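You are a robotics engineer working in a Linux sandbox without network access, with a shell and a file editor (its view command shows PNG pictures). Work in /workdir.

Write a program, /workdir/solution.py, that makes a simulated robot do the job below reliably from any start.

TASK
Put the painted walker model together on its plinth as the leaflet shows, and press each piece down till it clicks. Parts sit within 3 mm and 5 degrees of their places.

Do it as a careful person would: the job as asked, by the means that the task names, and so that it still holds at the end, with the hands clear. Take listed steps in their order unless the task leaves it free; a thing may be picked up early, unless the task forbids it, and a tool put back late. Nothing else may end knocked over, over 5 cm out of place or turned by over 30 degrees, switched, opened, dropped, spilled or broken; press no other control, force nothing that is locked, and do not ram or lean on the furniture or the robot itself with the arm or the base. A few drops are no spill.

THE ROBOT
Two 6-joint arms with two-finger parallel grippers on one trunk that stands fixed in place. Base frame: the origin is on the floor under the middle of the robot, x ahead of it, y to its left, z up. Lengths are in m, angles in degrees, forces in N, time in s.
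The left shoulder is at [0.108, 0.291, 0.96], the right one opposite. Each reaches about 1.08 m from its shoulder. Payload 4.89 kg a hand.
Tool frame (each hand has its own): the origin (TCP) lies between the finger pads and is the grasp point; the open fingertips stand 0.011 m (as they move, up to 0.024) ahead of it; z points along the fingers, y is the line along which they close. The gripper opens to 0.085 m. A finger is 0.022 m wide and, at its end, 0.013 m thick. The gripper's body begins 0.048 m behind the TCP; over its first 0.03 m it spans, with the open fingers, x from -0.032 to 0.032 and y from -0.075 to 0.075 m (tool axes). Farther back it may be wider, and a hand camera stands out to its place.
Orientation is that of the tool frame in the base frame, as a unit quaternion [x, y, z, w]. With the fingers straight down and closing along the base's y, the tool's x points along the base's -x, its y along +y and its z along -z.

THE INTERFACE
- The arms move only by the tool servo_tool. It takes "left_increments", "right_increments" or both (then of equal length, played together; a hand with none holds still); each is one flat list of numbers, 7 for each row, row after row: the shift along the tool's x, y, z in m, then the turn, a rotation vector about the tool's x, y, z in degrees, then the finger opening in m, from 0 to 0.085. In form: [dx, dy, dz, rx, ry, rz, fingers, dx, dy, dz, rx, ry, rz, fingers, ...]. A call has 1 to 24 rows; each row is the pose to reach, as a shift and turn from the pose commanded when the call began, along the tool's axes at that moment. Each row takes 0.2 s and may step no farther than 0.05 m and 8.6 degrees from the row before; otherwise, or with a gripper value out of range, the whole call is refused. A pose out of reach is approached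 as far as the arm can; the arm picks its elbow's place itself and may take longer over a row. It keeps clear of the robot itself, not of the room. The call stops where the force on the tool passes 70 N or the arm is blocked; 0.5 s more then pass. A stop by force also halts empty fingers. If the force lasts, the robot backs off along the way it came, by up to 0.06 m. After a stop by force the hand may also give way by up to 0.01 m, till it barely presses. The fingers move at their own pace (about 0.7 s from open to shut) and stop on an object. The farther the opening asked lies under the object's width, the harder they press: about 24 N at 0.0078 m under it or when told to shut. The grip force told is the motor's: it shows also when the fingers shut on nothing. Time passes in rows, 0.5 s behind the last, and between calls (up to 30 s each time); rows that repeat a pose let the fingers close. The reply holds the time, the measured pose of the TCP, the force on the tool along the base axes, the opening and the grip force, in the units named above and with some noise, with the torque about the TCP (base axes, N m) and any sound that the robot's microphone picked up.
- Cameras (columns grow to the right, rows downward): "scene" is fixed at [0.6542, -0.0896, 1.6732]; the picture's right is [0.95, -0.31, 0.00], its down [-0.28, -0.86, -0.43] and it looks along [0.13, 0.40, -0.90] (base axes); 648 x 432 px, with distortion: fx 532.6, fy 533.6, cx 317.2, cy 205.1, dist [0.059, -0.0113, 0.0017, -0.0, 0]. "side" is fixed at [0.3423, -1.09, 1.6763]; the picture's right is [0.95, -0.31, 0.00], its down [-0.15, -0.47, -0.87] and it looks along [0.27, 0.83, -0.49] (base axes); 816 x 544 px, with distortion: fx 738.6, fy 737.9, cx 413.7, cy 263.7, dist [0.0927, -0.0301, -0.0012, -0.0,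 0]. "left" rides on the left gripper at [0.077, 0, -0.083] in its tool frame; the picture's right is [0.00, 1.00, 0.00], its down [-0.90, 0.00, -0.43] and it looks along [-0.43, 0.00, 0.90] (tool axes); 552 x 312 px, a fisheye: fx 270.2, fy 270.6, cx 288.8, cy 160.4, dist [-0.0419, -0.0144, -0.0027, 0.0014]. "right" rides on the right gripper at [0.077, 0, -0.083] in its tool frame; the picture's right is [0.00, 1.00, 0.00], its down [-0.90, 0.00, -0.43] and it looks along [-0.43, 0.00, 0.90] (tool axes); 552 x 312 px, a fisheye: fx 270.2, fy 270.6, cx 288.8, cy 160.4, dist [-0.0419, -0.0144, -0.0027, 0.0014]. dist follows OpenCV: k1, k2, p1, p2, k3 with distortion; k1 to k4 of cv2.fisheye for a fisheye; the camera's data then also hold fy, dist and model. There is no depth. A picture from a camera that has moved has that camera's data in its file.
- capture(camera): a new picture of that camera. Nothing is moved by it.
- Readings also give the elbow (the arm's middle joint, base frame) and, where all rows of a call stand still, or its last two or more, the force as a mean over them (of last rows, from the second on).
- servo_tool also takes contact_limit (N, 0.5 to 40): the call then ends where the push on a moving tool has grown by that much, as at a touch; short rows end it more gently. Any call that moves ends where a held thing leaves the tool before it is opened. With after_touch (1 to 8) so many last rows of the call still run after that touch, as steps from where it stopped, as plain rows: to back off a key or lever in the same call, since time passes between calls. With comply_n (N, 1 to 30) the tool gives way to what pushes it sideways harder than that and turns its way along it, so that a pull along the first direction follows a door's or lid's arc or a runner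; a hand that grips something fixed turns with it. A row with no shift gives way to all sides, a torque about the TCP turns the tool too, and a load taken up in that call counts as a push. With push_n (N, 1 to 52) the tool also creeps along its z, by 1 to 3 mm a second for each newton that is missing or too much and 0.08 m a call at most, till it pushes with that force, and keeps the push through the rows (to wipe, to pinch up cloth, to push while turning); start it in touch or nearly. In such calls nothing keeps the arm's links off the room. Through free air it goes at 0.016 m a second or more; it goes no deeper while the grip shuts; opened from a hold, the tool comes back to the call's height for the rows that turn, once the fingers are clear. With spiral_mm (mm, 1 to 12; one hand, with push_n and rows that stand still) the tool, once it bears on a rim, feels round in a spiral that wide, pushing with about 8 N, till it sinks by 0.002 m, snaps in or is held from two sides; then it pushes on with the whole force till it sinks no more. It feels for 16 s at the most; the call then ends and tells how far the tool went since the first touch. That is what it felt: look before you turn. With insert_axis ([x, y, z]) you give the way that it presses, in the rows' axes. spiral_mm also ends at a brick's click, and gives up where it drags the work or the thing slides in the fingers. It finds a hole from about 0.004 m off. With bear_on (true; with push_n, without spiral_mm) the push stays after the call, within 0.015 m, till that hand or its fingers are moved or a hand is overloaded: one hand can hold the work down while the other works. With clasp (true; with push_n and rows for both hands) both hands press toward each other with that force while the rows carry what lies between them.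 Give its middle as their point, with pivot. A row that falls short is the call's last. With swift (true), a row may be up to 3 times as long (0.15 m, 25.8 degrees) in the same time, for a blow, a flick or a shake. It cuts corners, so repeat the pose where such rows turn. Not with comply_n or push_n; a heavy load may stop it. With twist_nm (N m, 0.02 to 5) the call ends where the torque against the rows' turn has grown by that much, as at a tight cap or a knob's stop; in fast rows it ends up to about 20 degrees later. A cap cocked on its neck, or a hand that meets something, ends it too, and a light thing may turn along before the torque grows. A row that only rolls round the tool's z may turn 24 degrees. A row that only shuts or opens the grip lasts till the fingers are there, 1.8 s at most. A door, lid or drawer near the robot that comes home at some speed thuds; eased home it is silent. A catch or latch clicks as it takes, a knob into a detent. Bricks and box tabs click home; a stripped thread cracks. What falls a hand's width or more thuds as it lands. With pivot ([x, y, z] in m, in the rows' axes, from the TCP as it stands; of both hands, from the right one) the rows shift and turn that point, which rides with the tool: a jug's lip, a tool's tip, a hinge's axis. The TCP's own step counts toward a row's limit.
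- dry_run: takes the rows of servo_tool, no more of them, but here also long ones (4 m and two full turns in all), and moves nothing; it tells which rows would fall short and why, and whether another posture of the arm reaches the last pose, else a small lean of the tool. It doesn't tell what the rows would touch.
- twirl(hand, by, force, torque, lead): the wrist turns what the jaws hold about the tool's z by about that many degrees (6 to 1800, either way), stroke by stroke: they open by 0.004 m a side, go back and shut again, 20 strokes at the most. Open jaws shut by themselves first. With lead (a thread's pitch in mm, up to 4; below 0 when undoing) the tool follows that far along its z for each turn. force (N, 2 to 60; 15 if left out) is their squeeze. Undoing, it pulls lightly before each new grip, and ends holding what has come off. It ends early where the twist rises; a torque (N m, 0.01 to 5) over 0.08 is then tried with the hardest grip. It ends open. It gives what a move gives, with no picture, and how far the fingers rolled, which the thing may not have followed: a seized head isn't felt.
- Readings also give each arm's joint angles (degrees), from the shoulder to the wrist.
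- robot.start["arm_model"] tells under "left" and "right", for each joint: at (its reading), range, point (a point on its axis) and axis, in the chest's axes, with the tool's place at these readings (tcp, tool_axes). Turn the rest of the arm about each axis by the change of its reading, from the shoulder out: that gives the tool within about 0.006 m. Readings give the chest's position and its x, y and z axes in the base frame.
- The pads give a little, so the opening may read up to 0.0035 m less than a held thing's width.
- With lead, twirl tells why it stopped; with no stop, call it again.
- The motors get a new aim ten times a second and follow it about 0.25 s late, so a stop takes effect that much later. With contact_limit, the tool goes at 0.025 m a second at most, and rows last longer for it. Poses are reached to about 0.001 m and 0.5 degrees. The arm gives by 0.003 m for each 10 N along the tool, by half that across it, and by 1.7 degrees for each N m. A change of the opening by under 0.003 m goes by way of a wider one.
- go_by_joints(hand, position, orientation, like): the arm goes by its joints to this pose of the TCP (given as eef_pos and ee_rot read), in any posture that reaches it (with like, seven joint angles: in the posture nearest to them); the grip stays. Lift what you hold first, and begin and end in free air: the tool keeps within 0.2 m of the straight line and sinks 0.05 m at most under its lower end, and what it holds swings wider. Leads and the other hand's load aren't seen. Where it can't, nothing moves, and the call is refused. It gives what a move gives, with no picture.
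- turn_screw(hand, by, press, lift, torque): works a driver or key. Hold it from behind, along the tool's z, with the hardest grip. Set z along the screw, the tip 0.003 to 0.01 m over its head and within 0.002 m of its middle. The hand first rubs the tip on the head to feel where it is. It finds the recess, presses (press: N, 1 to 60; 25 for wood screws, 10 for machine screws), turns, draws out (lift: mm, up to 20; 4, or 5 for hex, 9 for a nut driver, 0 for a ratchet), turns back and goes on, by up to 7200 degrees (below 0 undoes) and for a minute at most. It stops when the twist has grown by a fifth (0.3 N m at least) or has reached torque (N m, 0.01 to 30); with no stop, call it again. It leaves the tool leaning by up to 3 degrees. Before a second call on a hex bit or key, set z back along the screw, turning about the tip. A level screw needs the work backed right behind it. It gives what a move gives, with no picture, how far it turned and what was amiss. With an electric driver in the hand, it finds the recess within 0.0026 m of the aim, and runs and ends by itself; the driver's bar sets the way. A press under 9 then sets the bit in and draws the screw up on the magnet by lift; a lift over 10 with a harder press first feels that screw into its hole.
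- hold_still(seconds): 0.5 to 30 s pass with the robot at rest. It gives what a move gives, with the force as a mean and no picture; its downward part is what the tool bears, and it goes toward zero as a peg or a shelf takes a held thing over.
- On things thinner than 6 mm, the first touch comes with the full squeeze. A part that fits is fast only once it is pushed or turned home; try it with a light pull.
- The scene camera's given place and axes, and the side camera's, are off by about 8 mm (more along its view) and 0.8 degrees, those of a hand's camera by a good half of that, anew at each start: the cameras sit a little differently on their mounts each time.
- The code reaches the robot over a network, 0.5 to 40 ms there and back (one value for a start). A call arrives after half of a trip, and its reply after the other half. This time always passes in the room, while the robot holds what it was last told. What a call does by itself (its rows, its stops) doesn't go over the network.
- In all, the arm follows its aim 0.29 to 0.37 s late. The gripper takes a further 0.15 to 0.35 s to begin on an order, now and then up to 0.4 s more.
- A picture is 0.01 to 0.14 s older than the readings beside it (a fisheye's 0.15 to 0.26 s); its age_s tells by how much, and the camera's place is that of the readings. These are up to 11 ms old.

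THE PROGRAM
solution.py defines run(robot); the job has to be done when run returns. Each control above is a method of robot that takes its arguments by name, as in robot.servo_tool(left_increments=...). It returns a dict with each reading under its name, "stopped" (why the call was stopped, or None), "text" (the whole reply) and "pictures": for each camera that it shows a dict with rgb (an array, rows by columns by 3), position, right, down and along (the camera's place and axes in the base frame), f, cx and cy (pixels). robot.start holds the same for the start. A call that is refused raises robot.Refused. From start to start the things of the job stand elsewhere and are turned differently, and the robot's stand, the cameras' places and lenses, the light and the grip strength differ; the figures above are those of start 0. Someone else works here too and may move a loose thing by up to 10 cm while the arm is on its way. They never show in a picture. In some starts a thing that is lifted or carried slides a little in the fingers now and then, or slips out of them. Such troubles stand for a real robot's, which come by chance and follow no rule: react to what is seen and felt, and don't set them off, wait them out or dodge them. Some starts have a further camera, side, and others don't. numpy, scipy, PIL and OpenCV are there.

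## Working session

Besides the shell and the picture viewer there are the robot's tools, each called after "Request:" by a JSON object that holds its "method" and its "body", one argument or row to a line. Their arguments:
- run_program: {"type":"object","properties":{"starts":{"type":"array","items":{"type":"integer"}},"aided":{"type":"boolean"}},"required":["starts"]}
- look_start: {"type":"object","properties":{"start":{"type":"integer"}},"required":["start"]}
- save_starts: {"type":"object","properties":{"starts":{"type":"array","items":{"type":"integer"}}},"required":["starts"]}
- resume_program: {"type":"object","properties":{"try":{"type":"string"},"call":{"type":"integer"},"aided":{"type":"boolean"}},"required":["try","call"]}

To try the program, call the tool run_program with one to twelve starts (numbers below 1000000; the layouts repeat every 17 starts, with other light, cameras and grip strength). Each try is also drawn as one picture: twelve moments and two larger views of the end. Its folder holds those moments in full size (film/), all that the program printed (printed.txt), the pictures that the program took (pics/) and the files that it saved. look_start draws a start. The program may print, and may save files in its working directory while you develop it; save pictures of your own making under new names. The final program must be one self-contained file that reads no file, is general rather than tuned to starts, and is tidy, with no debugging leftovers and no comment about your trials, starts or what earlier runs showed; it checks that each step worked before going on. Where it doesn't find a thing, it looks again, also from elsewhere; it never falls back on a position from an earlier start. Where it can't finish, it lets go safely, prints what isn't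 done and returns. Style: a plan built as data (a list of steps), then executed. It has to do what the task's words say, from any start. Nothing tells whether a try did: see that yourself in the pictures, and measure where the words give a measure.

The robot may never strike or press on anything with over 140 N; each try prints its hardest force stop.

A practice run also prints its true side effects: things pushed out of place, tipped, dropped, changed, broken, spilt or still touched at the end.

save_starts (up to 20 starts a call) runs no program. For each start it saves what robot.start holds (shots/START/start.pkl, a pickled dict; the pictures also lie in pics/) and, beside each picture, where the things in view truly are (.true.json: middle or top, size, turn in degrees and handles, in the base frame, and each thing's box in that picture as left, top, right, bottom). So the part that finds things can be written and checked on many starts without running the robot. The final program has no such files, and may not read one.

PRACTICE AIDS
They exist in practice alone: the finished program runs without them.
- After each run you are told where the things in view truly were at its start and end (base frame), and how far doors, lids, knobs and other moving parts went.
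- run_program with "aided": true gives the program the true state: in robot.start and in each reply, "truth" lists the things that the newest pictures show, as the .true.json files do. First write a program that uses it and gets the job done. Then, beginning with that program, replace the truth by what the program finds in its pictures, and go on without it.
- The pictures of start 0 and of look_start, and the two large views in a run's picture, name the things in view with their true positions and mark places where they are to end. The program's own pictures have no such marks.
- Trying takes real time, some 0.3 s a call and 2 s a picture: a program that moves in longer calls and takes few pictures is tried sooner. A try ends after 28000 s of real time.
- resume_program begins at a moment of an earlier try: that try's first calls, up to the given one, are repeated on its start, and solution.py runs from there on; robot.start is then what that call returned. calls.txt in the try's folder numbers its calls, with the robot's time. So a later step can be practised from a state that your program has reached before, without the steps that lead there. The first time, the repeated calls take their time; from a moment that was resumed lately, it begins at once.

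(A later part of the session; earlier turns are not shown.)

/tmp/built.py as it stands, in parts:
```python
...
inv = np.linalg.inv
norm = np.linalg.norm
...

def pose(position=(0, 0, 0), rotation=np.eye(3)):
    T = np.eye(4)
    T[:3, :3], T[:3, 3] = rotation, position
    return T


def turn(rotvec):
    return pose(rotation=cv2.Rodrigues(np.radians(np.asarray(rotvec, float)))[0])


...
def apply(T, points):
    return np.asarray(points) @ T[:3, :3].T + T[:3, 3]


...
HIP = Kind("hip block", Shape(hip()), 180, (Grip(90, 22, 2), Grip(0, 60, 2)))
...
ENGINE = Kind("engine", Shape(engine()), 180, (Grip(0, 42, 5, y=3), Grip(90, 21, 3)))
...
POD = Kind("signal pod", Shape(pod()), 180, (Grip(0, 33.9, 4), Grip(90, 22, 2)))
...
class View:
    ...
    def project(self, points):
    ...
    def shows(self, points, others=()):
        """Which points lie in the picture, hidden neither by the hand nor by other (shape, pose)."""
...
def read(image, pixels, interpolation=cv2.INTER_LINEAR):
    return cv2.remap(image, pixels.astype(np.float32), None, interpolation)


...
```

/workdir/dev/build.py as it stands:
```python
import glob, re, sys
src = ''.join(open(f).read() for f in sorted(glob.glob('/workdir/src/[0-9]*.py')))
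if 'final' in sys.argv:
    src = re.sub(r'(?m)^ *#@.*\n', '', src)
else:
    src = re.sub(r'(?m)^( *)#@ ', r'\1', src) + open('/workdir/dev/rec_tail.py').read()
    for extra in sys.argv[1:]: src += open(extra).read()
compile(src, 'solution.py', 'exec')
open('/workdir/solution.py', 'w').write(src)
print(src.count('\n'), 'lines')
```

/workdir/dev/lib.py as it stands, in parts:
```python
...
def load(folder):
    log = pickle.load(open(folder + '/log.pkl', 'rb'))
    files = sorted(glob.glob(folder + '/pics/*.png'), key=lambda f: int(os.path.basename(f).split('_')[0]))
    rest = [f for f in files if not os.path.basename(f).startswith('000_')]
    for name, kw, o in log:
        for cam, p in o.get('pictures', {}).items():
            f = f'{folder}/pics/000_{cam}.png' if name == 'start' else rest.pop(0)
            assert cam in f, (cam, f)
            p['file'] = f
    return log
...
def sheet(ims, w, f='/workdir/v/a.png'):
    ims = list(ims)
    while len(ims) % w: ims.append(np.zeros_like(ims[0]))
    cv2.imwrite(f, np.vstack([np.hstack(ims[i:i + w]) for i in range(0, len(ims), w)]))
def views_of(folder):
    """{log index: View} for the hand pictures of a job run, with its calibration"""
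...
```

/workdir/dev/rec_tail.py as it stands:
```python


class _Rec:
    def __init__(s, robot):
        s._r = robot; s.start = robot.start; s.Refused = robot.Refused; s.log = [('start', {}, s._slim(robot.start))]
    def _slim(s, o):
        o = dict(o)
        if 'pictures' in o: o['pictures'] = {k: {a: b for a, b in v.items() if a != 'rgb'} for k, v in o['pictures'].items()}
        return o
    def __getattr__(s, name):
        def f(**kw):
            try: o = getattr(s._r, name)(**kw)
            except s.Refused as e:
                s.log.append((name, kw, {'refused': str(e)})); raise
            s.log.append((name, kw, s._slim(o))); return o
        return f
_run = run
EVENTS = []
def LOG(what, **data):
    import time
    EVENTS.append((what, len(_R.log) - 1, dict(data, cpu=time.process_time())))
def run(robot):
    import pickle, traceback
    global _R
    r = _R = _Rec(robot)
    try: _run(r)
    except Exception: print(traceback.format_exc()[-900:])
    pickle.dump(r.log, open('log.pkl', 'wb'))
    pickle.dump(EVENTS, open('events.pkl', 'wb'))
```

Request:
{"method": "run_program", "body": {
  "starts": [76,77,78,79,80,81,82,83,84],
  "aided": false
}}

```text
start 76: the program ran to its end; ended at 717 s after 351 calls; force stops 0; side effects: none; picture: runs/020_start76/film.png
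truly, at the start (base frame, m): walker plinth middle [0.728, 0.176, 0.763], turned -94.0 degrees; red leg middle [0.726, 0.039, 0.772], turned 70.0 degrees; yellow leg middle [0.834, 0.202, 0.772], turned 43.0 degrees; hip block middle [0.926, 0.307, 0.752], turned 83.0 degrees; green torso middle [0.938, 0.11, 0.762], turned 7.0 degrees; cream cockpit middle [0.747, 0.407, 0.756], turned -68.0 degrees; black engine middle [0.851, 0.3, 0.756], turned -8.0 degrees; copper exhaust pipe middle [0.664, 0.067, 0.759], turned 78.0 degrees; copper exhaust pipe middle [0.841, 0.053, 0.759], turned -145.0 degrees; drill arm middle [0.88, 0.398, 0.769], turned 25.0 degrees; red shoulder dome middle [0.65, 0.341, 0.748], turned 173.0 degrees; claw arm middle [0.953, 0.004, 0.769], turned 93.0 degrees; yellow shoulder dome middle [0.653, -0.024, 0.748], turned -160.0 degrees; white signal pod middle [0.843, 0.101, 0.751], turned 149.0 degrees; radar dish middle [0.777, 0.343, 0.75], turned -78.0 degrees; round battlement middle [0.678, -0.09, 0.749], turned -90.0 degrees
truly, at the end (base frame, m): walker plinth middle [0.725, 0.175, 0.763], turned -94.0 degrees; red leg middle [0.724, 0.196, 0.795], turned -95.0 degrees; yellow leg middle [0.721, 0.156, 0.795], turned -94.0 degrees; hip block middle [0.726, 0.175, 0.833], turned 86.0 degrees; green torso middle [0.725, 0.175, 0.861], turned -94.0 degrees; cream cockpit middle [0.695, 0.177, 0.861], turned -94.0 degrees; black engine middle [0.755, 0.173, 0.861], turned -94.0 degrees; copper exhaust pipe middle [0.754, 0.161, 0.889], turned -42.0 degrees; copper exhaust pipe middle [0.756, 0.185, 0.889], turned -85.0 degrees; drill arm middle [0.706, 0.22, 0.85], turned -93.0 degrees; red shoulder dome middle [0.729, 0.219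, 0.881], turned 81.0 degrees; claw arm middle [0.701, 0.133, 0.85], turned -94.0 degrees; yellow shoulder dome middle [0.723, 0.131, 0.881], turned 122.0 degrees; white signal pod middle [0.726, 0.175, 0.888], turned 86.0 degrees; radar dish middle [0.726, 0.175, 0.902], turned -62.0 degrees; spray turntable middle [0.3, 0.675, 0.843], turned 0.0 degrees

start 77: the program ran to its end; ended at 747 s after 360 calls; force stops 0; side effects: none; picture: runs/020_start77/film.png
truly, at the start (base frame, m): walker plinth middle [0.746, 0.276, 0.763], turned -93.0 degrees; red leg middle [0.727, 0.425, 0.772], turned -69.0 degrees; yellow leg middle [0.681, 0.158, 0.772], turned -59.0 degrees; hip block middle [0.846, 0.424, 0.752], turned -40.0 degrees; green torso middle [1.0, 0.17, 0.762], turned 161.0 degrees; cream cockpit middle [0.93, 0.281, 0.756], turned 46.0 degrees; black engine middle [0.874, 0.274, 0.756], turned -113.0 degrees; copper exhaust pipe middle [1.032, 0.294, 0.759], turned 51.0 degrees; copper exhaust pipe middle [0.69, 0.097, 0.759], turned -42.0 degrees; drill arm middle [0.814, 0.14, 0.769], turned -73.0 degrees; red shoulder dome middle [0.973, 0.484, 0.748], turned 61.0 degrees; claw arm middle [0.878, 0.34, 0.769], turned -91.0 degrees; yellow shoulder dome middle [0.81, 0.071, 0.748], turned 40.0 degrees; white signal pod middle [0.894, 0.103, 0.751], turned 31.0 degrees; radar dish middle [0.802, 0.502, 0.75], turned -158.0 degrees; round battlement middle [0.728, 0.01, 0.749], turned -90.0 degrees
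truly, at the end (base frame, m): walker plinth middle [0.742, 0.276, 0.763], turned -93.0 degrees; red leg middle [0.741, 0.296, 0.795], turned -93.0 degrees; yellow leg middle [0.739, 0.256, 0.795], turned -93.0 degrees; hip block middle [0.743, 0.276, 0.833], turned 88.0 degrees; green torso middle [0.743, 0.276, 0.861], turned -93.0 degrees; cream cockpit middle [0.713, 0.278, 0.861], turned -93.0 degrees; black engine middle [0.772, 0.274, 0.861], turned 87.0 degrees; copper exhaust pipe middle [0.771, 0.262, 0.889], turned 107.0 degrees; copper exhaust pipe middle [0.773, 0.286, 0.889], turned -54.0 degrees; drill arm middle [0.723, 0.32, 0.85], turned -93.0 degrees; red shoulder dome middle [0.746, 0.32, 0.881], turned 101.0 degrees; claw arm middle [0.719, 0.233, 0.85], turned -93.0 degrees; yellow shoulder dome middle [0.741, 0.232, 0.881], turned 7.0 degrees; white signal pod middle [0.743, 0.276, 0.888], turned 87.0 degrees; radar dish middle [0.743, 0.276, 0.902], turned 142.0 degrees; cork holder middle [0.35, 0.775, 0.868], turned 0.0 degrees

start 78: the program ran to its end; ended at 660 s after 326 calls; force stops 0; side effects: none; picture: runs/020_start78/film.png
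truly, at the start (base frame, m): walker plinth middle [0.704, 0.214, 0.763], turned -91.0 degrees; red leg middle [0.948, 0.341, 0.772], turned 75.0 degrees; yellow leg middle [0.672, 0.078, 0.772], turned 140.0 degrees; hip block middle [0.758, 0.389, 0.752], turned 172.0 degrees; green torso middle [0.84, 0.175, 0.762], turned -81.0 degrees; cream cockpit middle [0.836, 0.477, 0.756], turned 79.0 degrees; black engine middle [0.824, -0.019, 0.756], turned -166.0 degrees; copper exhaust pipe middle [0.959, 0.118, 0.759], turned -33.0 degrees; copper exhaust pipe middle [0.963, 0.186, 0.759], turned 48.0 degrees; drill arm middle [0.825, 0.319, 0.769], turned -92.0 degrees; red shoulder dome middle [0.916, 0.067, 0.748], turned -162.0 degrees; claw arm middle [0.93, -0.008, 0.769], turned -18.0 degrees; yellow shoulder dome middle [0.848, 0.053, 0.748], turned 48.0 degrees; white signal pod middle [0.723, 0.02, 0.751], turned 49.0 degrees; radar dish middle [0.751, 0.33, 0.75], turned 113.0 degrees; round battlement middle [0.678, -0.09, 0.749], turned -90.0 degrees
truly, at the end (base frame, m): walker plinth middle [0.702, 0.214, 0.763], turned -90.0 degrees; red leg middle [0.699, 0.234, 0.795], turned -90.0 degrees; yellow leg middle [0.699, 0.194, 0.795], turned -90.0 degrees; hip block middle [0.703, 0.214, 0.833], turned 90.0 degrees; green torso middle [0.702, 0.214, 0.861], turned -90.0 degrees; cream cockpit middle [0.672, 0.214, 0.861], turned -90.0 degrees; black engine middle [0.732, 0.214, 0.861], turned 90.0 degrees; copper exhaust pipe middle [0.732, 0.202, 0.889], turned 76.0 degrees; copper exhaust pipe middle [0.732, 0.226, 0.889], turned 50.0 degrees; drill arm middle [0.68, 0.257, 0.85], turned -90.0 degrees; red shoulder dome middle [0.703,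 0.258, 0.881], turned 128.0 degrees; claw arm middle [0.682, 0.169, 0.85], turned -89.0 degrees; yellow shoulder dome middle [0.703, 0.17, 0.881], turned -54.0 degrees; white signal pod middle [0.703, 0.214, 0.888], turned 90.0 degrees; radar dish middle [0.703, 0.214, 0.902], turned -170.0 degrees; red thumb nut middle [0.372, 0.675, 0.824], turned 0.0 degrees

start 79: the program ran to its end; ended at 648 s after 329 calls; force stops 0; side effects: none; picture: runs/020_start79/film.png
truly, at the start (base frame, m): walker plinth middle [0.713, 0.2, 0.763], turned -91.0 degrees; red leg middle [0.663, 0.426, 0.772], turned -119.0 degrees; yellow leg middle [0.74, 0.076, 0.772], turned -127.0 degrees; hip block middle [0.863, 0.309, 0.752], turned 70.0 degrees; green torso middle [0.861, 0.208, 0.762], turned -84.0 degrees; cream cockpit middle [0.808, 0.335, 0.756], turned 165.0 degrees; black engine middle [0.806, 0.409, 0.756], turned 156.0 degrees; copper exhaust pipe middle [0.866, 0.078, 0.759], turned -87.0 degrees; copper exhaust pipe middle [0.931, 0.09, 0.759], turned -162.0 degrees; drill arm middle [0.722, 0.557, 0.769], turned 179.0 degrees; red shoulder dome middle [0.917, 0.362, 0.748], turned 106.0 degrees; claw arm middle [0.816, 0.084, 0.769], turned -175.0 degrees; yellow shoulder dome middle [0.751, 0.345, 0.748], turned -53.0 degrees; white signal pod middle [0.685, 0.056, 0.751], turned 89.0 degrees; radar dish middle [0.698, 0.348, 0.75], turned -166.0 degrees; round battlement middle [0.678, -0.04, 0.749], turned -90.0 degrees
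truly, at the end (base frame, m): walker plinth middle [0.711, 0.202, 0.763], turned -90.0 degrees; red leg middle [0.708, 0.222, 0.795], turned -90.0 degrees; yellow leg middle [0.708, 0.182, 0.795], turned -90.0 degrees; hip block middle [0.712, 0.202, 0.833], turned -90.0 degrees; green torso middle [0.712, 0.202, 0.861], turned -90.0 degrees; cream cockpit middle [0.682, 0.202, 0.861], turned -90.0 degrees; black engine middle [0.741, 0.202, 0.861], turned 90.0 degrees; copper exhaust pipe middle [0.741, 0.214, 0.889], turned -116.0 degrees; copper exhaust pipe middle [0.741, 0.19, 0.889], turned -56.0 degrees; drill arm middle [0.69, 0.245, 0.85], turned -91.0 degrees; red shoulder dome middle [0.712, 0.246, 0.881], turned 19.0 degrees; claw arm middle [0.69, 0.158, 0.85], turned -91.0 degrees; yellow shoulder dome middle [0.712, 0.158, 0.881], turned -153.0 degrees; white signal pod middle [0.712, 0.202, 0.888], turned 90.0 degrees; radar dish middle [0.712, 0.202, 0.902], turned -135.0 degrees; extractor grille middle [0.3, 0.725, 0.827], turned 0.0 degrees

start 80: the program ran to its end; ended at 940 s after 416 calls; force stops 0; side effects: none; picture: runs/020_start80/film.png
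truly, at the start (base frame, m): walker plinth middle [0.794, 0.177, 0.763], turned -88.0 degrees; red leg middle [0.884, 0.483, 0.772], turned 99.0 degrees; yellow leg middle [1.044, 0.033, 0.772], turned 31.0 degrees; hip block middle [0.808, 0.367, 0.752], turned -179.0 degrees; green torso middle [0.933, 0.179, 0.762], turned -90.0 degrees; cream cockpit middle [0.903, 0.107, 0.756], turned 13.0 degrees; black engine middle [0.762, 0.058, 0.756], turned -15.0 degrees; copper exhaust pipe middle [0.956, 0.273, 0.759], turned 58.0 degrees; copper exhaust pipe middle [0.802, 0.01, 0.759], turned 16.0 degrees; drill arm middle [1.023, 0.19, 0.769], turned -178.0 degrees; red shoulder dome middle [0.763, 0.32, 0.748], turned -75.0 degrees; claw arm middle [0.881, 0.006, 0.769], turned 27.0 degrees; yellow shoulder dome middle [0.743, -0.03, 0.748], turned 55.0 degrees; white signal pod middle [0.984, -0.011, 0.751], turned -15.0 degrees; radar dish middle [0.913, 0.346, 0.75], turned -143.0 degrees; round battlement middle [0.778, -0.09, 0.749], turned -90.0 degrees
truly, at the end (base frame, m): walker plinth middle [0.791, 0.178, 0.763], turned -87.0 degrees; red leg middle [0.788, 0.198, 0.795], turned -87.0 degrees; yellow leg middle [0.79, 0.158, 0.795], turned -88.0 degrees; hip block middle [0.793, 0.178, 0.833], turned 93.0 degrees; green torso middle [0.792, 0.178, 0.861], turned -87.0 degrees; cream cockpit middle [0.762, 0.176, 0.861], turned -87.0 degrees; black engine middle [0.821, 0.179, 0.861], turned -87.0 degrees; copper exhaust pipe middle [0.822, 0.167, 0.889], turned -42.0 degrees; copper exhaust pipe middle [0.821, 0.191, 0.889], turned 29.0 degrees; drill arm middle [0.768, 0.22, 0.85], turned -87.0 degrees; red shoulder dome middle [0.79, 0.222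, 0.881], turned 159.0 degrees; claw arm middle [0.773, 0.132, 0.85], turned -86.0 degrees; yellow shoulder dome middle [0.795, 0.134, 0.881], turned -20.0 degrees; white signal pod middle [0.793, 0.178, 0.888], turned 93.0 degrees; radar dish middle [0.793, 0.178, 0.902], turned -142.0 degrees; cork holder middle [0.4, 0.675, 0.868], turned 0.0 degrees

start 81: the program ran to its end; ended at 705 s after 348 calls; force stops 0; side effects: none; picture: runs/020_start81/film.png
truly, at the start (base frame, m): walker plinth middle [0.769, -0.309, 0.763], turned -135.0 degrees; red leg middle [0.999, -0.157, 0.772], turned -131.0 degrees; yellow leg middle [0.783, -0.554, 0.772], turned 63.0 degrees; hip block middle [0.943, -0.122, 0.752], turned 62.0 degrees; green torso middle [0.904, -0.36, 0.762], turned 112.0 degrees; cream cockpit middle [1.077, -0.261, 0.756], turned 39.0 degrees; black engine middle [0.619, -0.354, 0.756], turned 37.0 degrees; copper exhaust pipe middle [0.796, -0.493, 0.759], turned -125.0 degrees; copper exhaust pipe middle [0.723, -0.536, 0.759], turned 154.0 degrees; drill arm middle [0.976, -0.273, 0.769], turned 76.0 degrees; red shoulder dome middle [0.866, -0.249, 0.748], turned 108.0 degrees; claw arm middle [0.889, -0.509, 0.769], turned 81.0 degrees; yellow shoulder dome middle [0.837, -0.428, 0.748], turned -47.0 degrees; white signal pod middle [0.669, -0.42, 0.751], turned 138.0 degrees; radar dish middle [0.848, -0.181, 0.75], turned 28.0 degrees; round battlement middle [0.557, -0.472, 0.749], turned -135.0 degrees
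truly, at the end (base frame, m): walker plinth middle [0.766, -0.306, 0.763], turned -135.0 degrees; red leg middle [0.779, -0.29, 0.795], turned -135.0 degrees; yellow leg middle [0.751, -0.318, 0.795], turned -135.0 degrees; hip block middle [0.767, -0.307, 0.833], turned 45.0 degrees; green torso middle [0.767, -0.307, 0.861], turned -135.0 degrees; cream cockpit middle [0.746, -0.285, 0.861], turned -136.0 degrees; black engine middle [0.788, -0.327, 0.861], turned 45.0 degrees; copper exhaust pipe middle [0.779, -0.336, 0.889], turned -7.0 degrees; copper exhaust pipe middle [0.796, -0.319, 0.889], turned -159.0 degrees; drill arm middle [0.782, -0.26, 0.85], turned -135.0 degrees; red shoulder dome middle [0.798, -0.276, 0.881], turned -88.0 degrees; claw arm middle [0.721, -0.323, 0.85], turned -135.0 degrees; yellow shoulder dome middle [0.736, -0.338, 0.881], turned 15.0 degrees; white signal pod middle [0.767, -0.307, 0.888], turned 44.0 degrees; radar dish middle [0.767, -0.307, 0.902], turned -17.0 degrees; portcullis middle [0.545, -0.565, 0.767], turned -135.0 degrees

start 82: the program ran to its end; ended at 680 s after 330 calls; force stops 0; side effects: none; picture: runs/020_start82/film.png
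truly, at the start (base frame, m): walker plinth middle [0.712, 0.225, 0.763], turned -90.0 degrees; red leg middle [0.762, 0.456, 0.772], turned -151.0 degrees; yellow leg middle [0.748, 0.102, 0.772], turned 54.0 degrees; hip block middle [0.902, 0.461, 0.752], turned 67.0 degrees; green torso middle [0.929, 0.219, 0.762], turned -58.0 degrees; cream cockpit middle [0.763, 0.337, 0.756], turned 1.0 degrees; black engine middle [0.845, 0.104, 0.756], turned 39.0 degrees; copper exhaust pipe middle [0.672, 0.051, 0.759], turned -96.0 degrees; copper exhaust pipe middle [0.848, 0.354, 0.759], turned -159.0 degrees; drill arm middle [0.817, 0.464, 0.769], turned 178.0 degrees; red shoulder dome middle [0.665, 0.536, 0.748], turned -8.0 degrees; claw arm middle [0.617, 0.094, 0.769], turned -30.0 degrees; yellow shoulder dome middle [0.924, 0.033, 0.748], turned -58.0 degrees; white signal pod middle [0.686, 0.1, 0.751], turned -147.0 degrees; radar dish middle [0.805, 0.158, 0.75], turned 12.0 degrees; round battlement middle [0.678, -0.04, 0.749], turned -90.0 degrees
truly, at the end (base frame, m): walker plinth middle [0.71, 0.225, 0.763], turned -90.0 degrees; red leg middle [0.708, 0.245, 0.795], turned -90.0 degrees; yellow leg middle [0.708, 0.205, 0.795], turned -91.0 degrees; hip block middle [0.711, 0.225, 0.833], turned -90.0 degrees; green torso middle [0.711, 0.225, 0.861], turned -90.0 degrees; cream cockpit middle [0.681, 0.225, 0.861], turned -91.0 degrees; black engine middle [0.74, 0.225, 0.861], turned 90.0 degrees; copper exhaust pipe middle [0.74, 0.237, 0.889], turned -127.0 degrees; copper exhaust pipe middle [0.74, 0.213, 0.889], turned 102.0 degrees; drill arm middle [0.689, 0.268, 0.85], turned -90.0 degrees; red shoulder dome middle [0.711,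 0.269, 0.881], turned -72.0 degrees; claw arm middle [0.69, 0.181, 0.85], turned -89.0 degrees; yellow shoulder dome middle [0.711, 0.181, 0.881], turned 53.0 degrees; white signal pod middle [0.711, 0.225, 0.888], turned -90.0 degrees; radar dish middle [0.711, 0.225, 0.902], turned -6.0 degrees; spent cartridge middle [0.47, 0.715, 0.75], turned 3.0 degrees

start 83: the program ran to its end; ended at 624 s after 307 calls; force stops 0; side effects: none; picture: runs/020_start83/film.png
truly, at the start (base frame, m): walker plinth middle [0.695, 0.226, 0.763], turned -106.0 degrees; red leg middle [0.908, 0.199, 0.772], turned -97.0 degrees; yellow leg middle [0.82, 0.301, 0.772], turned -81.0 degrees; hip block middle [0.832, 0.38, 0.752], turned -171.0 degrees; green torso middle [0.964, 0.092, 0.762], turned -87.0 degrees; cream cockpit middle [0.651, 0.543, 0.756], turned -71.0 degrees; black engine middle [0.822, 0.026, 0.756], turned 14.0 degrees; copper exhaust pipe middle [0.867, 0.106, 0.759], turned 98.0 degrees; copper exhaust pipe middle [0.835, 0.238, 0.759], turned -42.0 degrees; drill arm middle [0.643, 0.39, 0.769], turned -128.0 degrees; red shoulder dome middle [0.643, 0.466, 0.748], turned 37.0 degrees; claw arm middle [0.923, 0.369, 0.769], turned 88.0 degrees; yellow shoulder dome middle [0.927, 0.284, 0.748], turned -61.0 degrees; white signal pod middle [0.664, 0.061, 0.751], turned -30.0 degrees; radar dish middle [0.72, 0.44, 0.75], turned 46.0 degrees; round battlement middle [0.678, -0.04, 0.749], turned -90.0 degrees
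truly, at the end (base frame, m): walker plinth middle [0.691, 0.227, 0.763], turned -105.0 degrees; red leg middle [0.694, 0.246, 0.795], turned -106.0 degrees; yellow leg middle [0.683, 0.208, 0.795], turned -105.0 degrees; hip block middle [0.692, 0.226, 0.833], turned -105.0 degrees; green torso middle [0.691, 0.226, 0.861], turned -105.0 degrees; cream cockpit middle [0.662, 0.234, 0.861], turned -106.0 degrees; black engine middle [0.72, 0.219, 0.861], turned 75.0 degrees; copper exhaust pipe middle [0.717, 0.207, 0.889], turned -170.0 degrees; copper exhaust pipe middle [0.723, 0.23, 0.889], turned -26.0 degrees; drill arm middle [0.681, 0.274, 0.85], turned -105.0 degrees; red shoulder dome middle [0.703, 0.269, 0.881], turned 21.0 degrees; claw arm middle [0.66, 0.189, 0.85], turned -104.0 degrees; yellow shoulder dome middle [0.68, 0.184, 0.881], turned 14.0 degrees; white signal pod middle [0.692, 0.226, 0.888], turned -105.0 degrees; radar dish middle [0.692, 0.226, 0.902], turned 17.0 degrees; extractor grille middle [0.3, 0.725, 0.827], turned 0.0 degrees

start 84: the program ran to its end; ended at 669 s after 318 calls; force stops 0; side effects: none; picture: runs/020_start84/film.png
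truly, at the start (base frame, m): walker plinth middle [0.694, 0.28, 0.763], turned -86.0 degrees; red leg middle [0.93, 0.418, 0.772], turned -70.0 degrees; yellow leg middle [0.843, 0.109, 0.772], turned -153.0 degrees; hip block middle [0.86, 0.508, 0.752], turned -103.0 degrees; green torso middle [0.832, 0.31, 0.762], turned -150.0 degrees; cream cockpit middle [0.722, 0.515, 0.756], turned 15.0 degrees; black engine middle [0.829, 0.169, 0.756], turned -134.0 degrees; copper exhaust pipe middle [0.697, 0.068, 0.759], turned 152.0 degrees; copper exhaust pipe middle [0.732, 0.161, 0.759], turned 54.0 degrees; drill arm middle [0.933, 0.338, 0.769], turned -21.0 degrees; red shoulder dome middle [0.707, 0.416, 0.748], turned 116.0 degrees; claw arm middle [0.913, 0.199, 0.769], turned 130.0 degrees; yellow shoulder dome middle [0.906, 0.068, 0.748], turned -133.0 degrees; white signal pod middle [0.667, 0.163, 0.751], turned 72.0 degrees; radar dish middle [0.792, 0.435, 0.75], turned -5.0 degrees; portcullis middle [0.735, -0.064, 0.767], turned -90.0 degrees
truly, at the end (base frame, m): walker plinth middle [0.69, 0.281, 0.763], turned -86.0 degrees; red leg middle [0.686, 0.301, 0.795], turned -86.0 degrees; yellow leg middle [0.689, 0.261, 0.795], turned -86.0 degrees; hip block middle [0.691, 0.281, 0.833], turned 94.0 degrees; green torso middle [0.691, 0.281, 0.861], turned -86.0 degrees; cream cockpit middle [0.661, 0.279, 0.861], turned -86.0 degrees; black engine middle [0.72, 0.283, 0.861], turned 94.0 degrees; copper exhaust pipe middle [0.721, 0.271, 0.889], turned 30.0 degrees; copper exhaust pipe middle [0.719, 0.295, 0.889], turned 68.0 degrees; drill arm middle [0.666, 0.323, 0.85], turned -86.0 degrees; red shoulder dome middle [0.688, 0.325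, 0.881], turned 10.0 degrees; claw arm middle [0.673, 0.236, 0.85], turned -86.0 degrees; yellow shoulder dome middle [0.694, 0.237, 0.881], turned 132.0 degrees; white signal pod middle [0.691, 0.281, 0.888], turned 94.0 degrees; radar dish middle [0.691, 0.281, 0.902], turned -19.0 degrees; red thumb nut middle [0.372, 0.775, 0.824], turned 0.0 degrees
```

```bash
cd /workdir/dev; export OMP_NUM_THREADS=1 OPENBLAS_NUM_THREADS=1; timeout 200 python3 odd.py 020 | grep -v -E "(touch|press) torso" | cut -c1-170; cat > t_sym.py <<'E'
from lib import *
rows={k:{} for k in('hip block','engine','signal pod')};kinds={'hip block':HIP,'engine':ENGINE,'signal pod':POD}
for f in sorted(glob.glob('/workdir/runs/020_*')):
    log,E,get=views_of(f)
    caps=[i for i,(n,kw,o) in enumerate(log) if n=='capture']
    found={d['name']:d['pose'] for w,i,d in E[::-1] if w=='found'};first=[i for w,i,d in E if w=='plan'][0]
    for name in rows:
        T=found[name];picked=[i for w,i,d in E if w=='plan' and d['name']==name][0];mid=apply(T,kinds[name].shape.middle)
        for i in caps:
            if i<4 or i>picked+3: continue
            e=apply(inv(T),1000*np.array(log[i][2]['pictures'][log[i][1]['camera']]['position']));d=norm(e)
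            if d<260 and abs(e[1])>0.45*d and abs(e[0])<.6*abs(e[1]):
                v=get(i)
                if v.shows(mid[None])[0] and read(v.free,v.project(mid[None])[None])[0,0]: rows[name].setdefault((f,e[1]>0),[]).append((d,v,mid,T))
ims=[]
for name,r in rows.items():
    both=sorted({f for f,s in r if (f,not s) in r},key=lambda f:max(min(x[0] for x in r[f,s]) for s in(True,False)))[:3];row=[]
    for f in both:
        for s in(False,True):
            d,v,mid,T=min(r[f,s],key=lambda x:x[0]);u=v.project(mid[None])[0];w=v.project((mid+5*Z)[None])[0]-u;k=100/(270*38/d)
            M=cv2.getRotationMatrix2D(tuple(u),np.degrees(np.arctan2(w[0],-w[1])),k);M[:,2]+=100-u
            im=cv2.warpAffine(v.rgb[...,::-1],M,(200,200),flags=cv2.INTER_CUBIC);cv2.putText(im,f[-2:]+(' +y' if s else ' -y'),(2,14),0,.5,(255,0,255));row.append(im)
    ims+=row+[np.zeros((200,200,3),np.uint8)]*(6-len(row))
sheet(ims,6)
E
timeout 400 python3 t_sym.py
```

```text
== 020_start76 layout 8 fitted 14 calls 350 min model r 0.49 min seat r 0.38 
   97 touch hip block (-0.4 -0.4 5.8) F(0.3 -1.1 1.5) w60.1 
   102 touch hip block (-0.2 -0.6 5.8) F(0.4 -0.2 0.5) w60.1 
   107 touch hip block (0.3 -0.9 6.0) F(-0.9 1.0 0.9) w60.1 
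   111 touch hip block (0.3 0.2 -0.1) F(-0.2 -0.5 0.5) w60.1 
   112 press hip block (0.2 -0.3 -1.2) F(-2.2 -6.5 14.4) w60.1 heard: snap
== 020_start77 layout 9 fitted 14 calls 359 min model r 0.55 min seat r 0.37 
   110 slipped torso tool=(973.9 180.2 883.9) sounds=
   122 found  torso 0.60 at (985.9 174.8 740.8) tilt 0 ['0.45@0', '0.43@7', '0.42@41']
   269 touch claw arm (0.2 0.1 6.7) F(-0.4 -0.1 0.8) w20.0 
== 020_start78 layout 10 fitted 14 calls 325 min model r 0.53 min seat r 0.39 
== 020_start79 layout 11 fitted 14 calls 328 min model r 0.54 min seat r 0.42 
== 020_start80 layout 12 fitted 14 calls 415 min model r 0.52 min seat r 0.36 
   147 missed hip block tool=(806.5 368.1 777.5) take=(807.7 367.3 766.8) force=(-1.0 -0.1 2.0)
   159 neighbour hip block signal pod [3.0 0.7 -0.0 |-0.0 -0.0 -0.8] r 0.10/0.51
   167 found  hip block 0.64 at (807.6 367.0 740.9) tilt 0 ['0.64@0', '0.64@0', '0.64@0']
   175 found hip block signal pod 0.57 at (809.3 319.9 740.9) tilt 0 ['0.57@15', '0.57@15', '0.57@0']
   191 touch hip block (0.0 -0.6 5.6) F(0.4 0.5 0.8) w59.9 
   195 touch hip block (-0.4 -0.0 5.7) F(0.2 -0.8 0.6) w59.9 
   199 touch hip block (0.7 0.2 5.4) F(0.2 -0.3 1.4) w59.9 
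   203 touch hip block (-0.6 0.1 -0.5) F(0.1 0.2 2.6) w59.9 
   204 press hip block (-0.4 0.1 -1.6) F(-2.3 -4.5 17.8) w59.9 heard: snap
== 020_start81 layout 13 fitted 14 calls 347 min model r 0.55 min seat r 0.40 
== 020_start82 layout 14 fitted 14 calls 329 min model r 0.54 min seat r 0.37 
== 020_start83 layout 15 fitted 14 calls 306 min model r 0.51 min seat r 0.43 
== 020_start84 layout 16 fitted 14 calls 317 min model r 0.51 min seat r 0.42 
```

View /workdir/v/a.png

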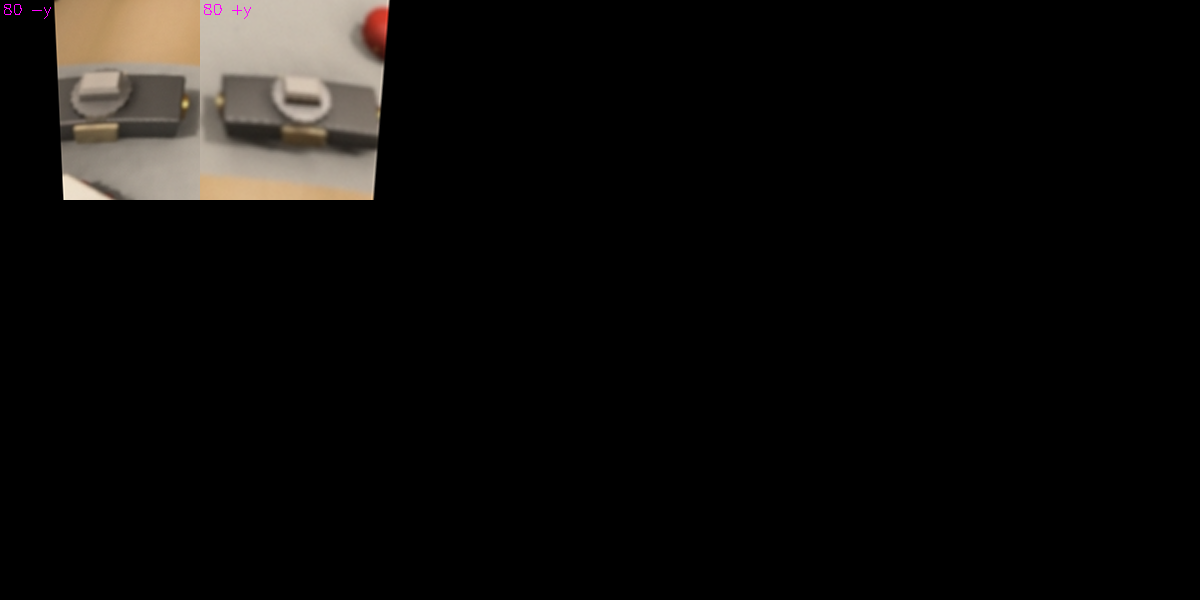

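```bash
cd /workdir/dev; export OMP_NUM_THREADS=1 OPENBLAS_NUM_THREADS=1; cat > t_sym.py <<'E'
from lib import *
kinds={'engine':ENGINE,'signal pod':POD};rows={(k,s):[] for k in kinds for s in(False,True)}
yaw={'engine':dict(zip(range(68,85),(163,-90,-116,94,-168,-119,-10,128,-8,-113,-166,156,-15,37,39,14,-134))),'signal pod':dict(zip(range(68,85),(-62,-30,175,67,-21,-150,166,-152,149,31,49,89,-15,138,-147,-30,72)))}
for f in sorted(glob.glob('/workdir/runs/020_*')+glob.glob('/workdir/runs/017_*')):
    log,E,get=views_of(f)
    caps=[i for i,(n,kw,o) in enumerate(log) if n=='capture']
    found={d['name']:d['pose'] for w,i,d in E[::-1] if w=='found'}
    for name in kinds:
        T=pose(found[name][:3,3])@turn(yaw[name][int(f[-2:])]*Z);picked=[i for w,i,d in E if w=='plan' and d['name']==name][0];mid=apply(T,kinds[name].shape.middle)
        c=[]
        for i in caps:
            if i<4 or i>picked+3: continue
            e=apply(inv(T),1000*np.array(log[i][2]['pictures'][log[i][1]['camera']]['position']));d=norm(e)
            if d<300 and abs(e[1])>0.4*d:
                v=get(i)
                if v.shows(mid[None])[0] and cv2.erode(v.free,np.ones((41,41),np.uint8))[tuple(v.project(mid[None])[0,::-1].astype(int))]: rows[name,e[1]>0].append((d*d/abs(e[1]),d,v,mid,f))
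ims=[]
for (name,s),r in rows.items():
    row=[]
    for q,d,v,mid,f in sorted(r,key=lambda x:x[0])[:5]:
        u=v.project(mid[None])[0];w=v.project((mid+5*Z)[None])[0]-u;k=100/(270*32/d)
        M=cv2.getRotationMatrix2D(tuple(u),np.degrees(np.arctan2(w[0],-w[1])),k);M[:,2]+=100-u
        im=cv2.warpAffine(v.rgb[...,::-1],M,(200,200),flags=cv2.INTER_CUBIC);cv2.putText(im,f[-2:]+(' +y' if s else ' -y'),(2,14),0,.5,(255,0,255));row.append(im)
    ims+=row+[np.zeros((200,200,3),np.uint8)]*(5-len(row))
sheet(ims,5)
E
timeout 500 python3 t_sym.py
```

```text
(no output)
```

View /workdir/v/a.png

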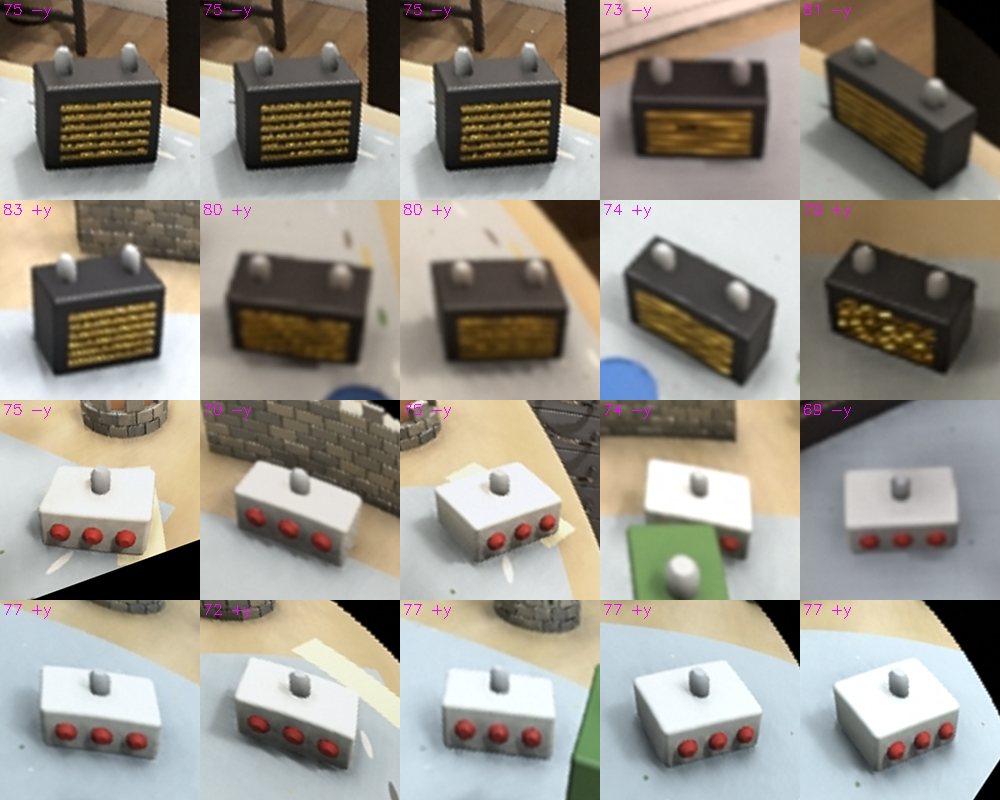

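```bash
cd /workdir/dev; python3 build.py final; cp ../solution.py final_021.py; grep -n -E "LOG|#@|pickle|open\(" ../solution.py | head
```

```text
1809 lines
```

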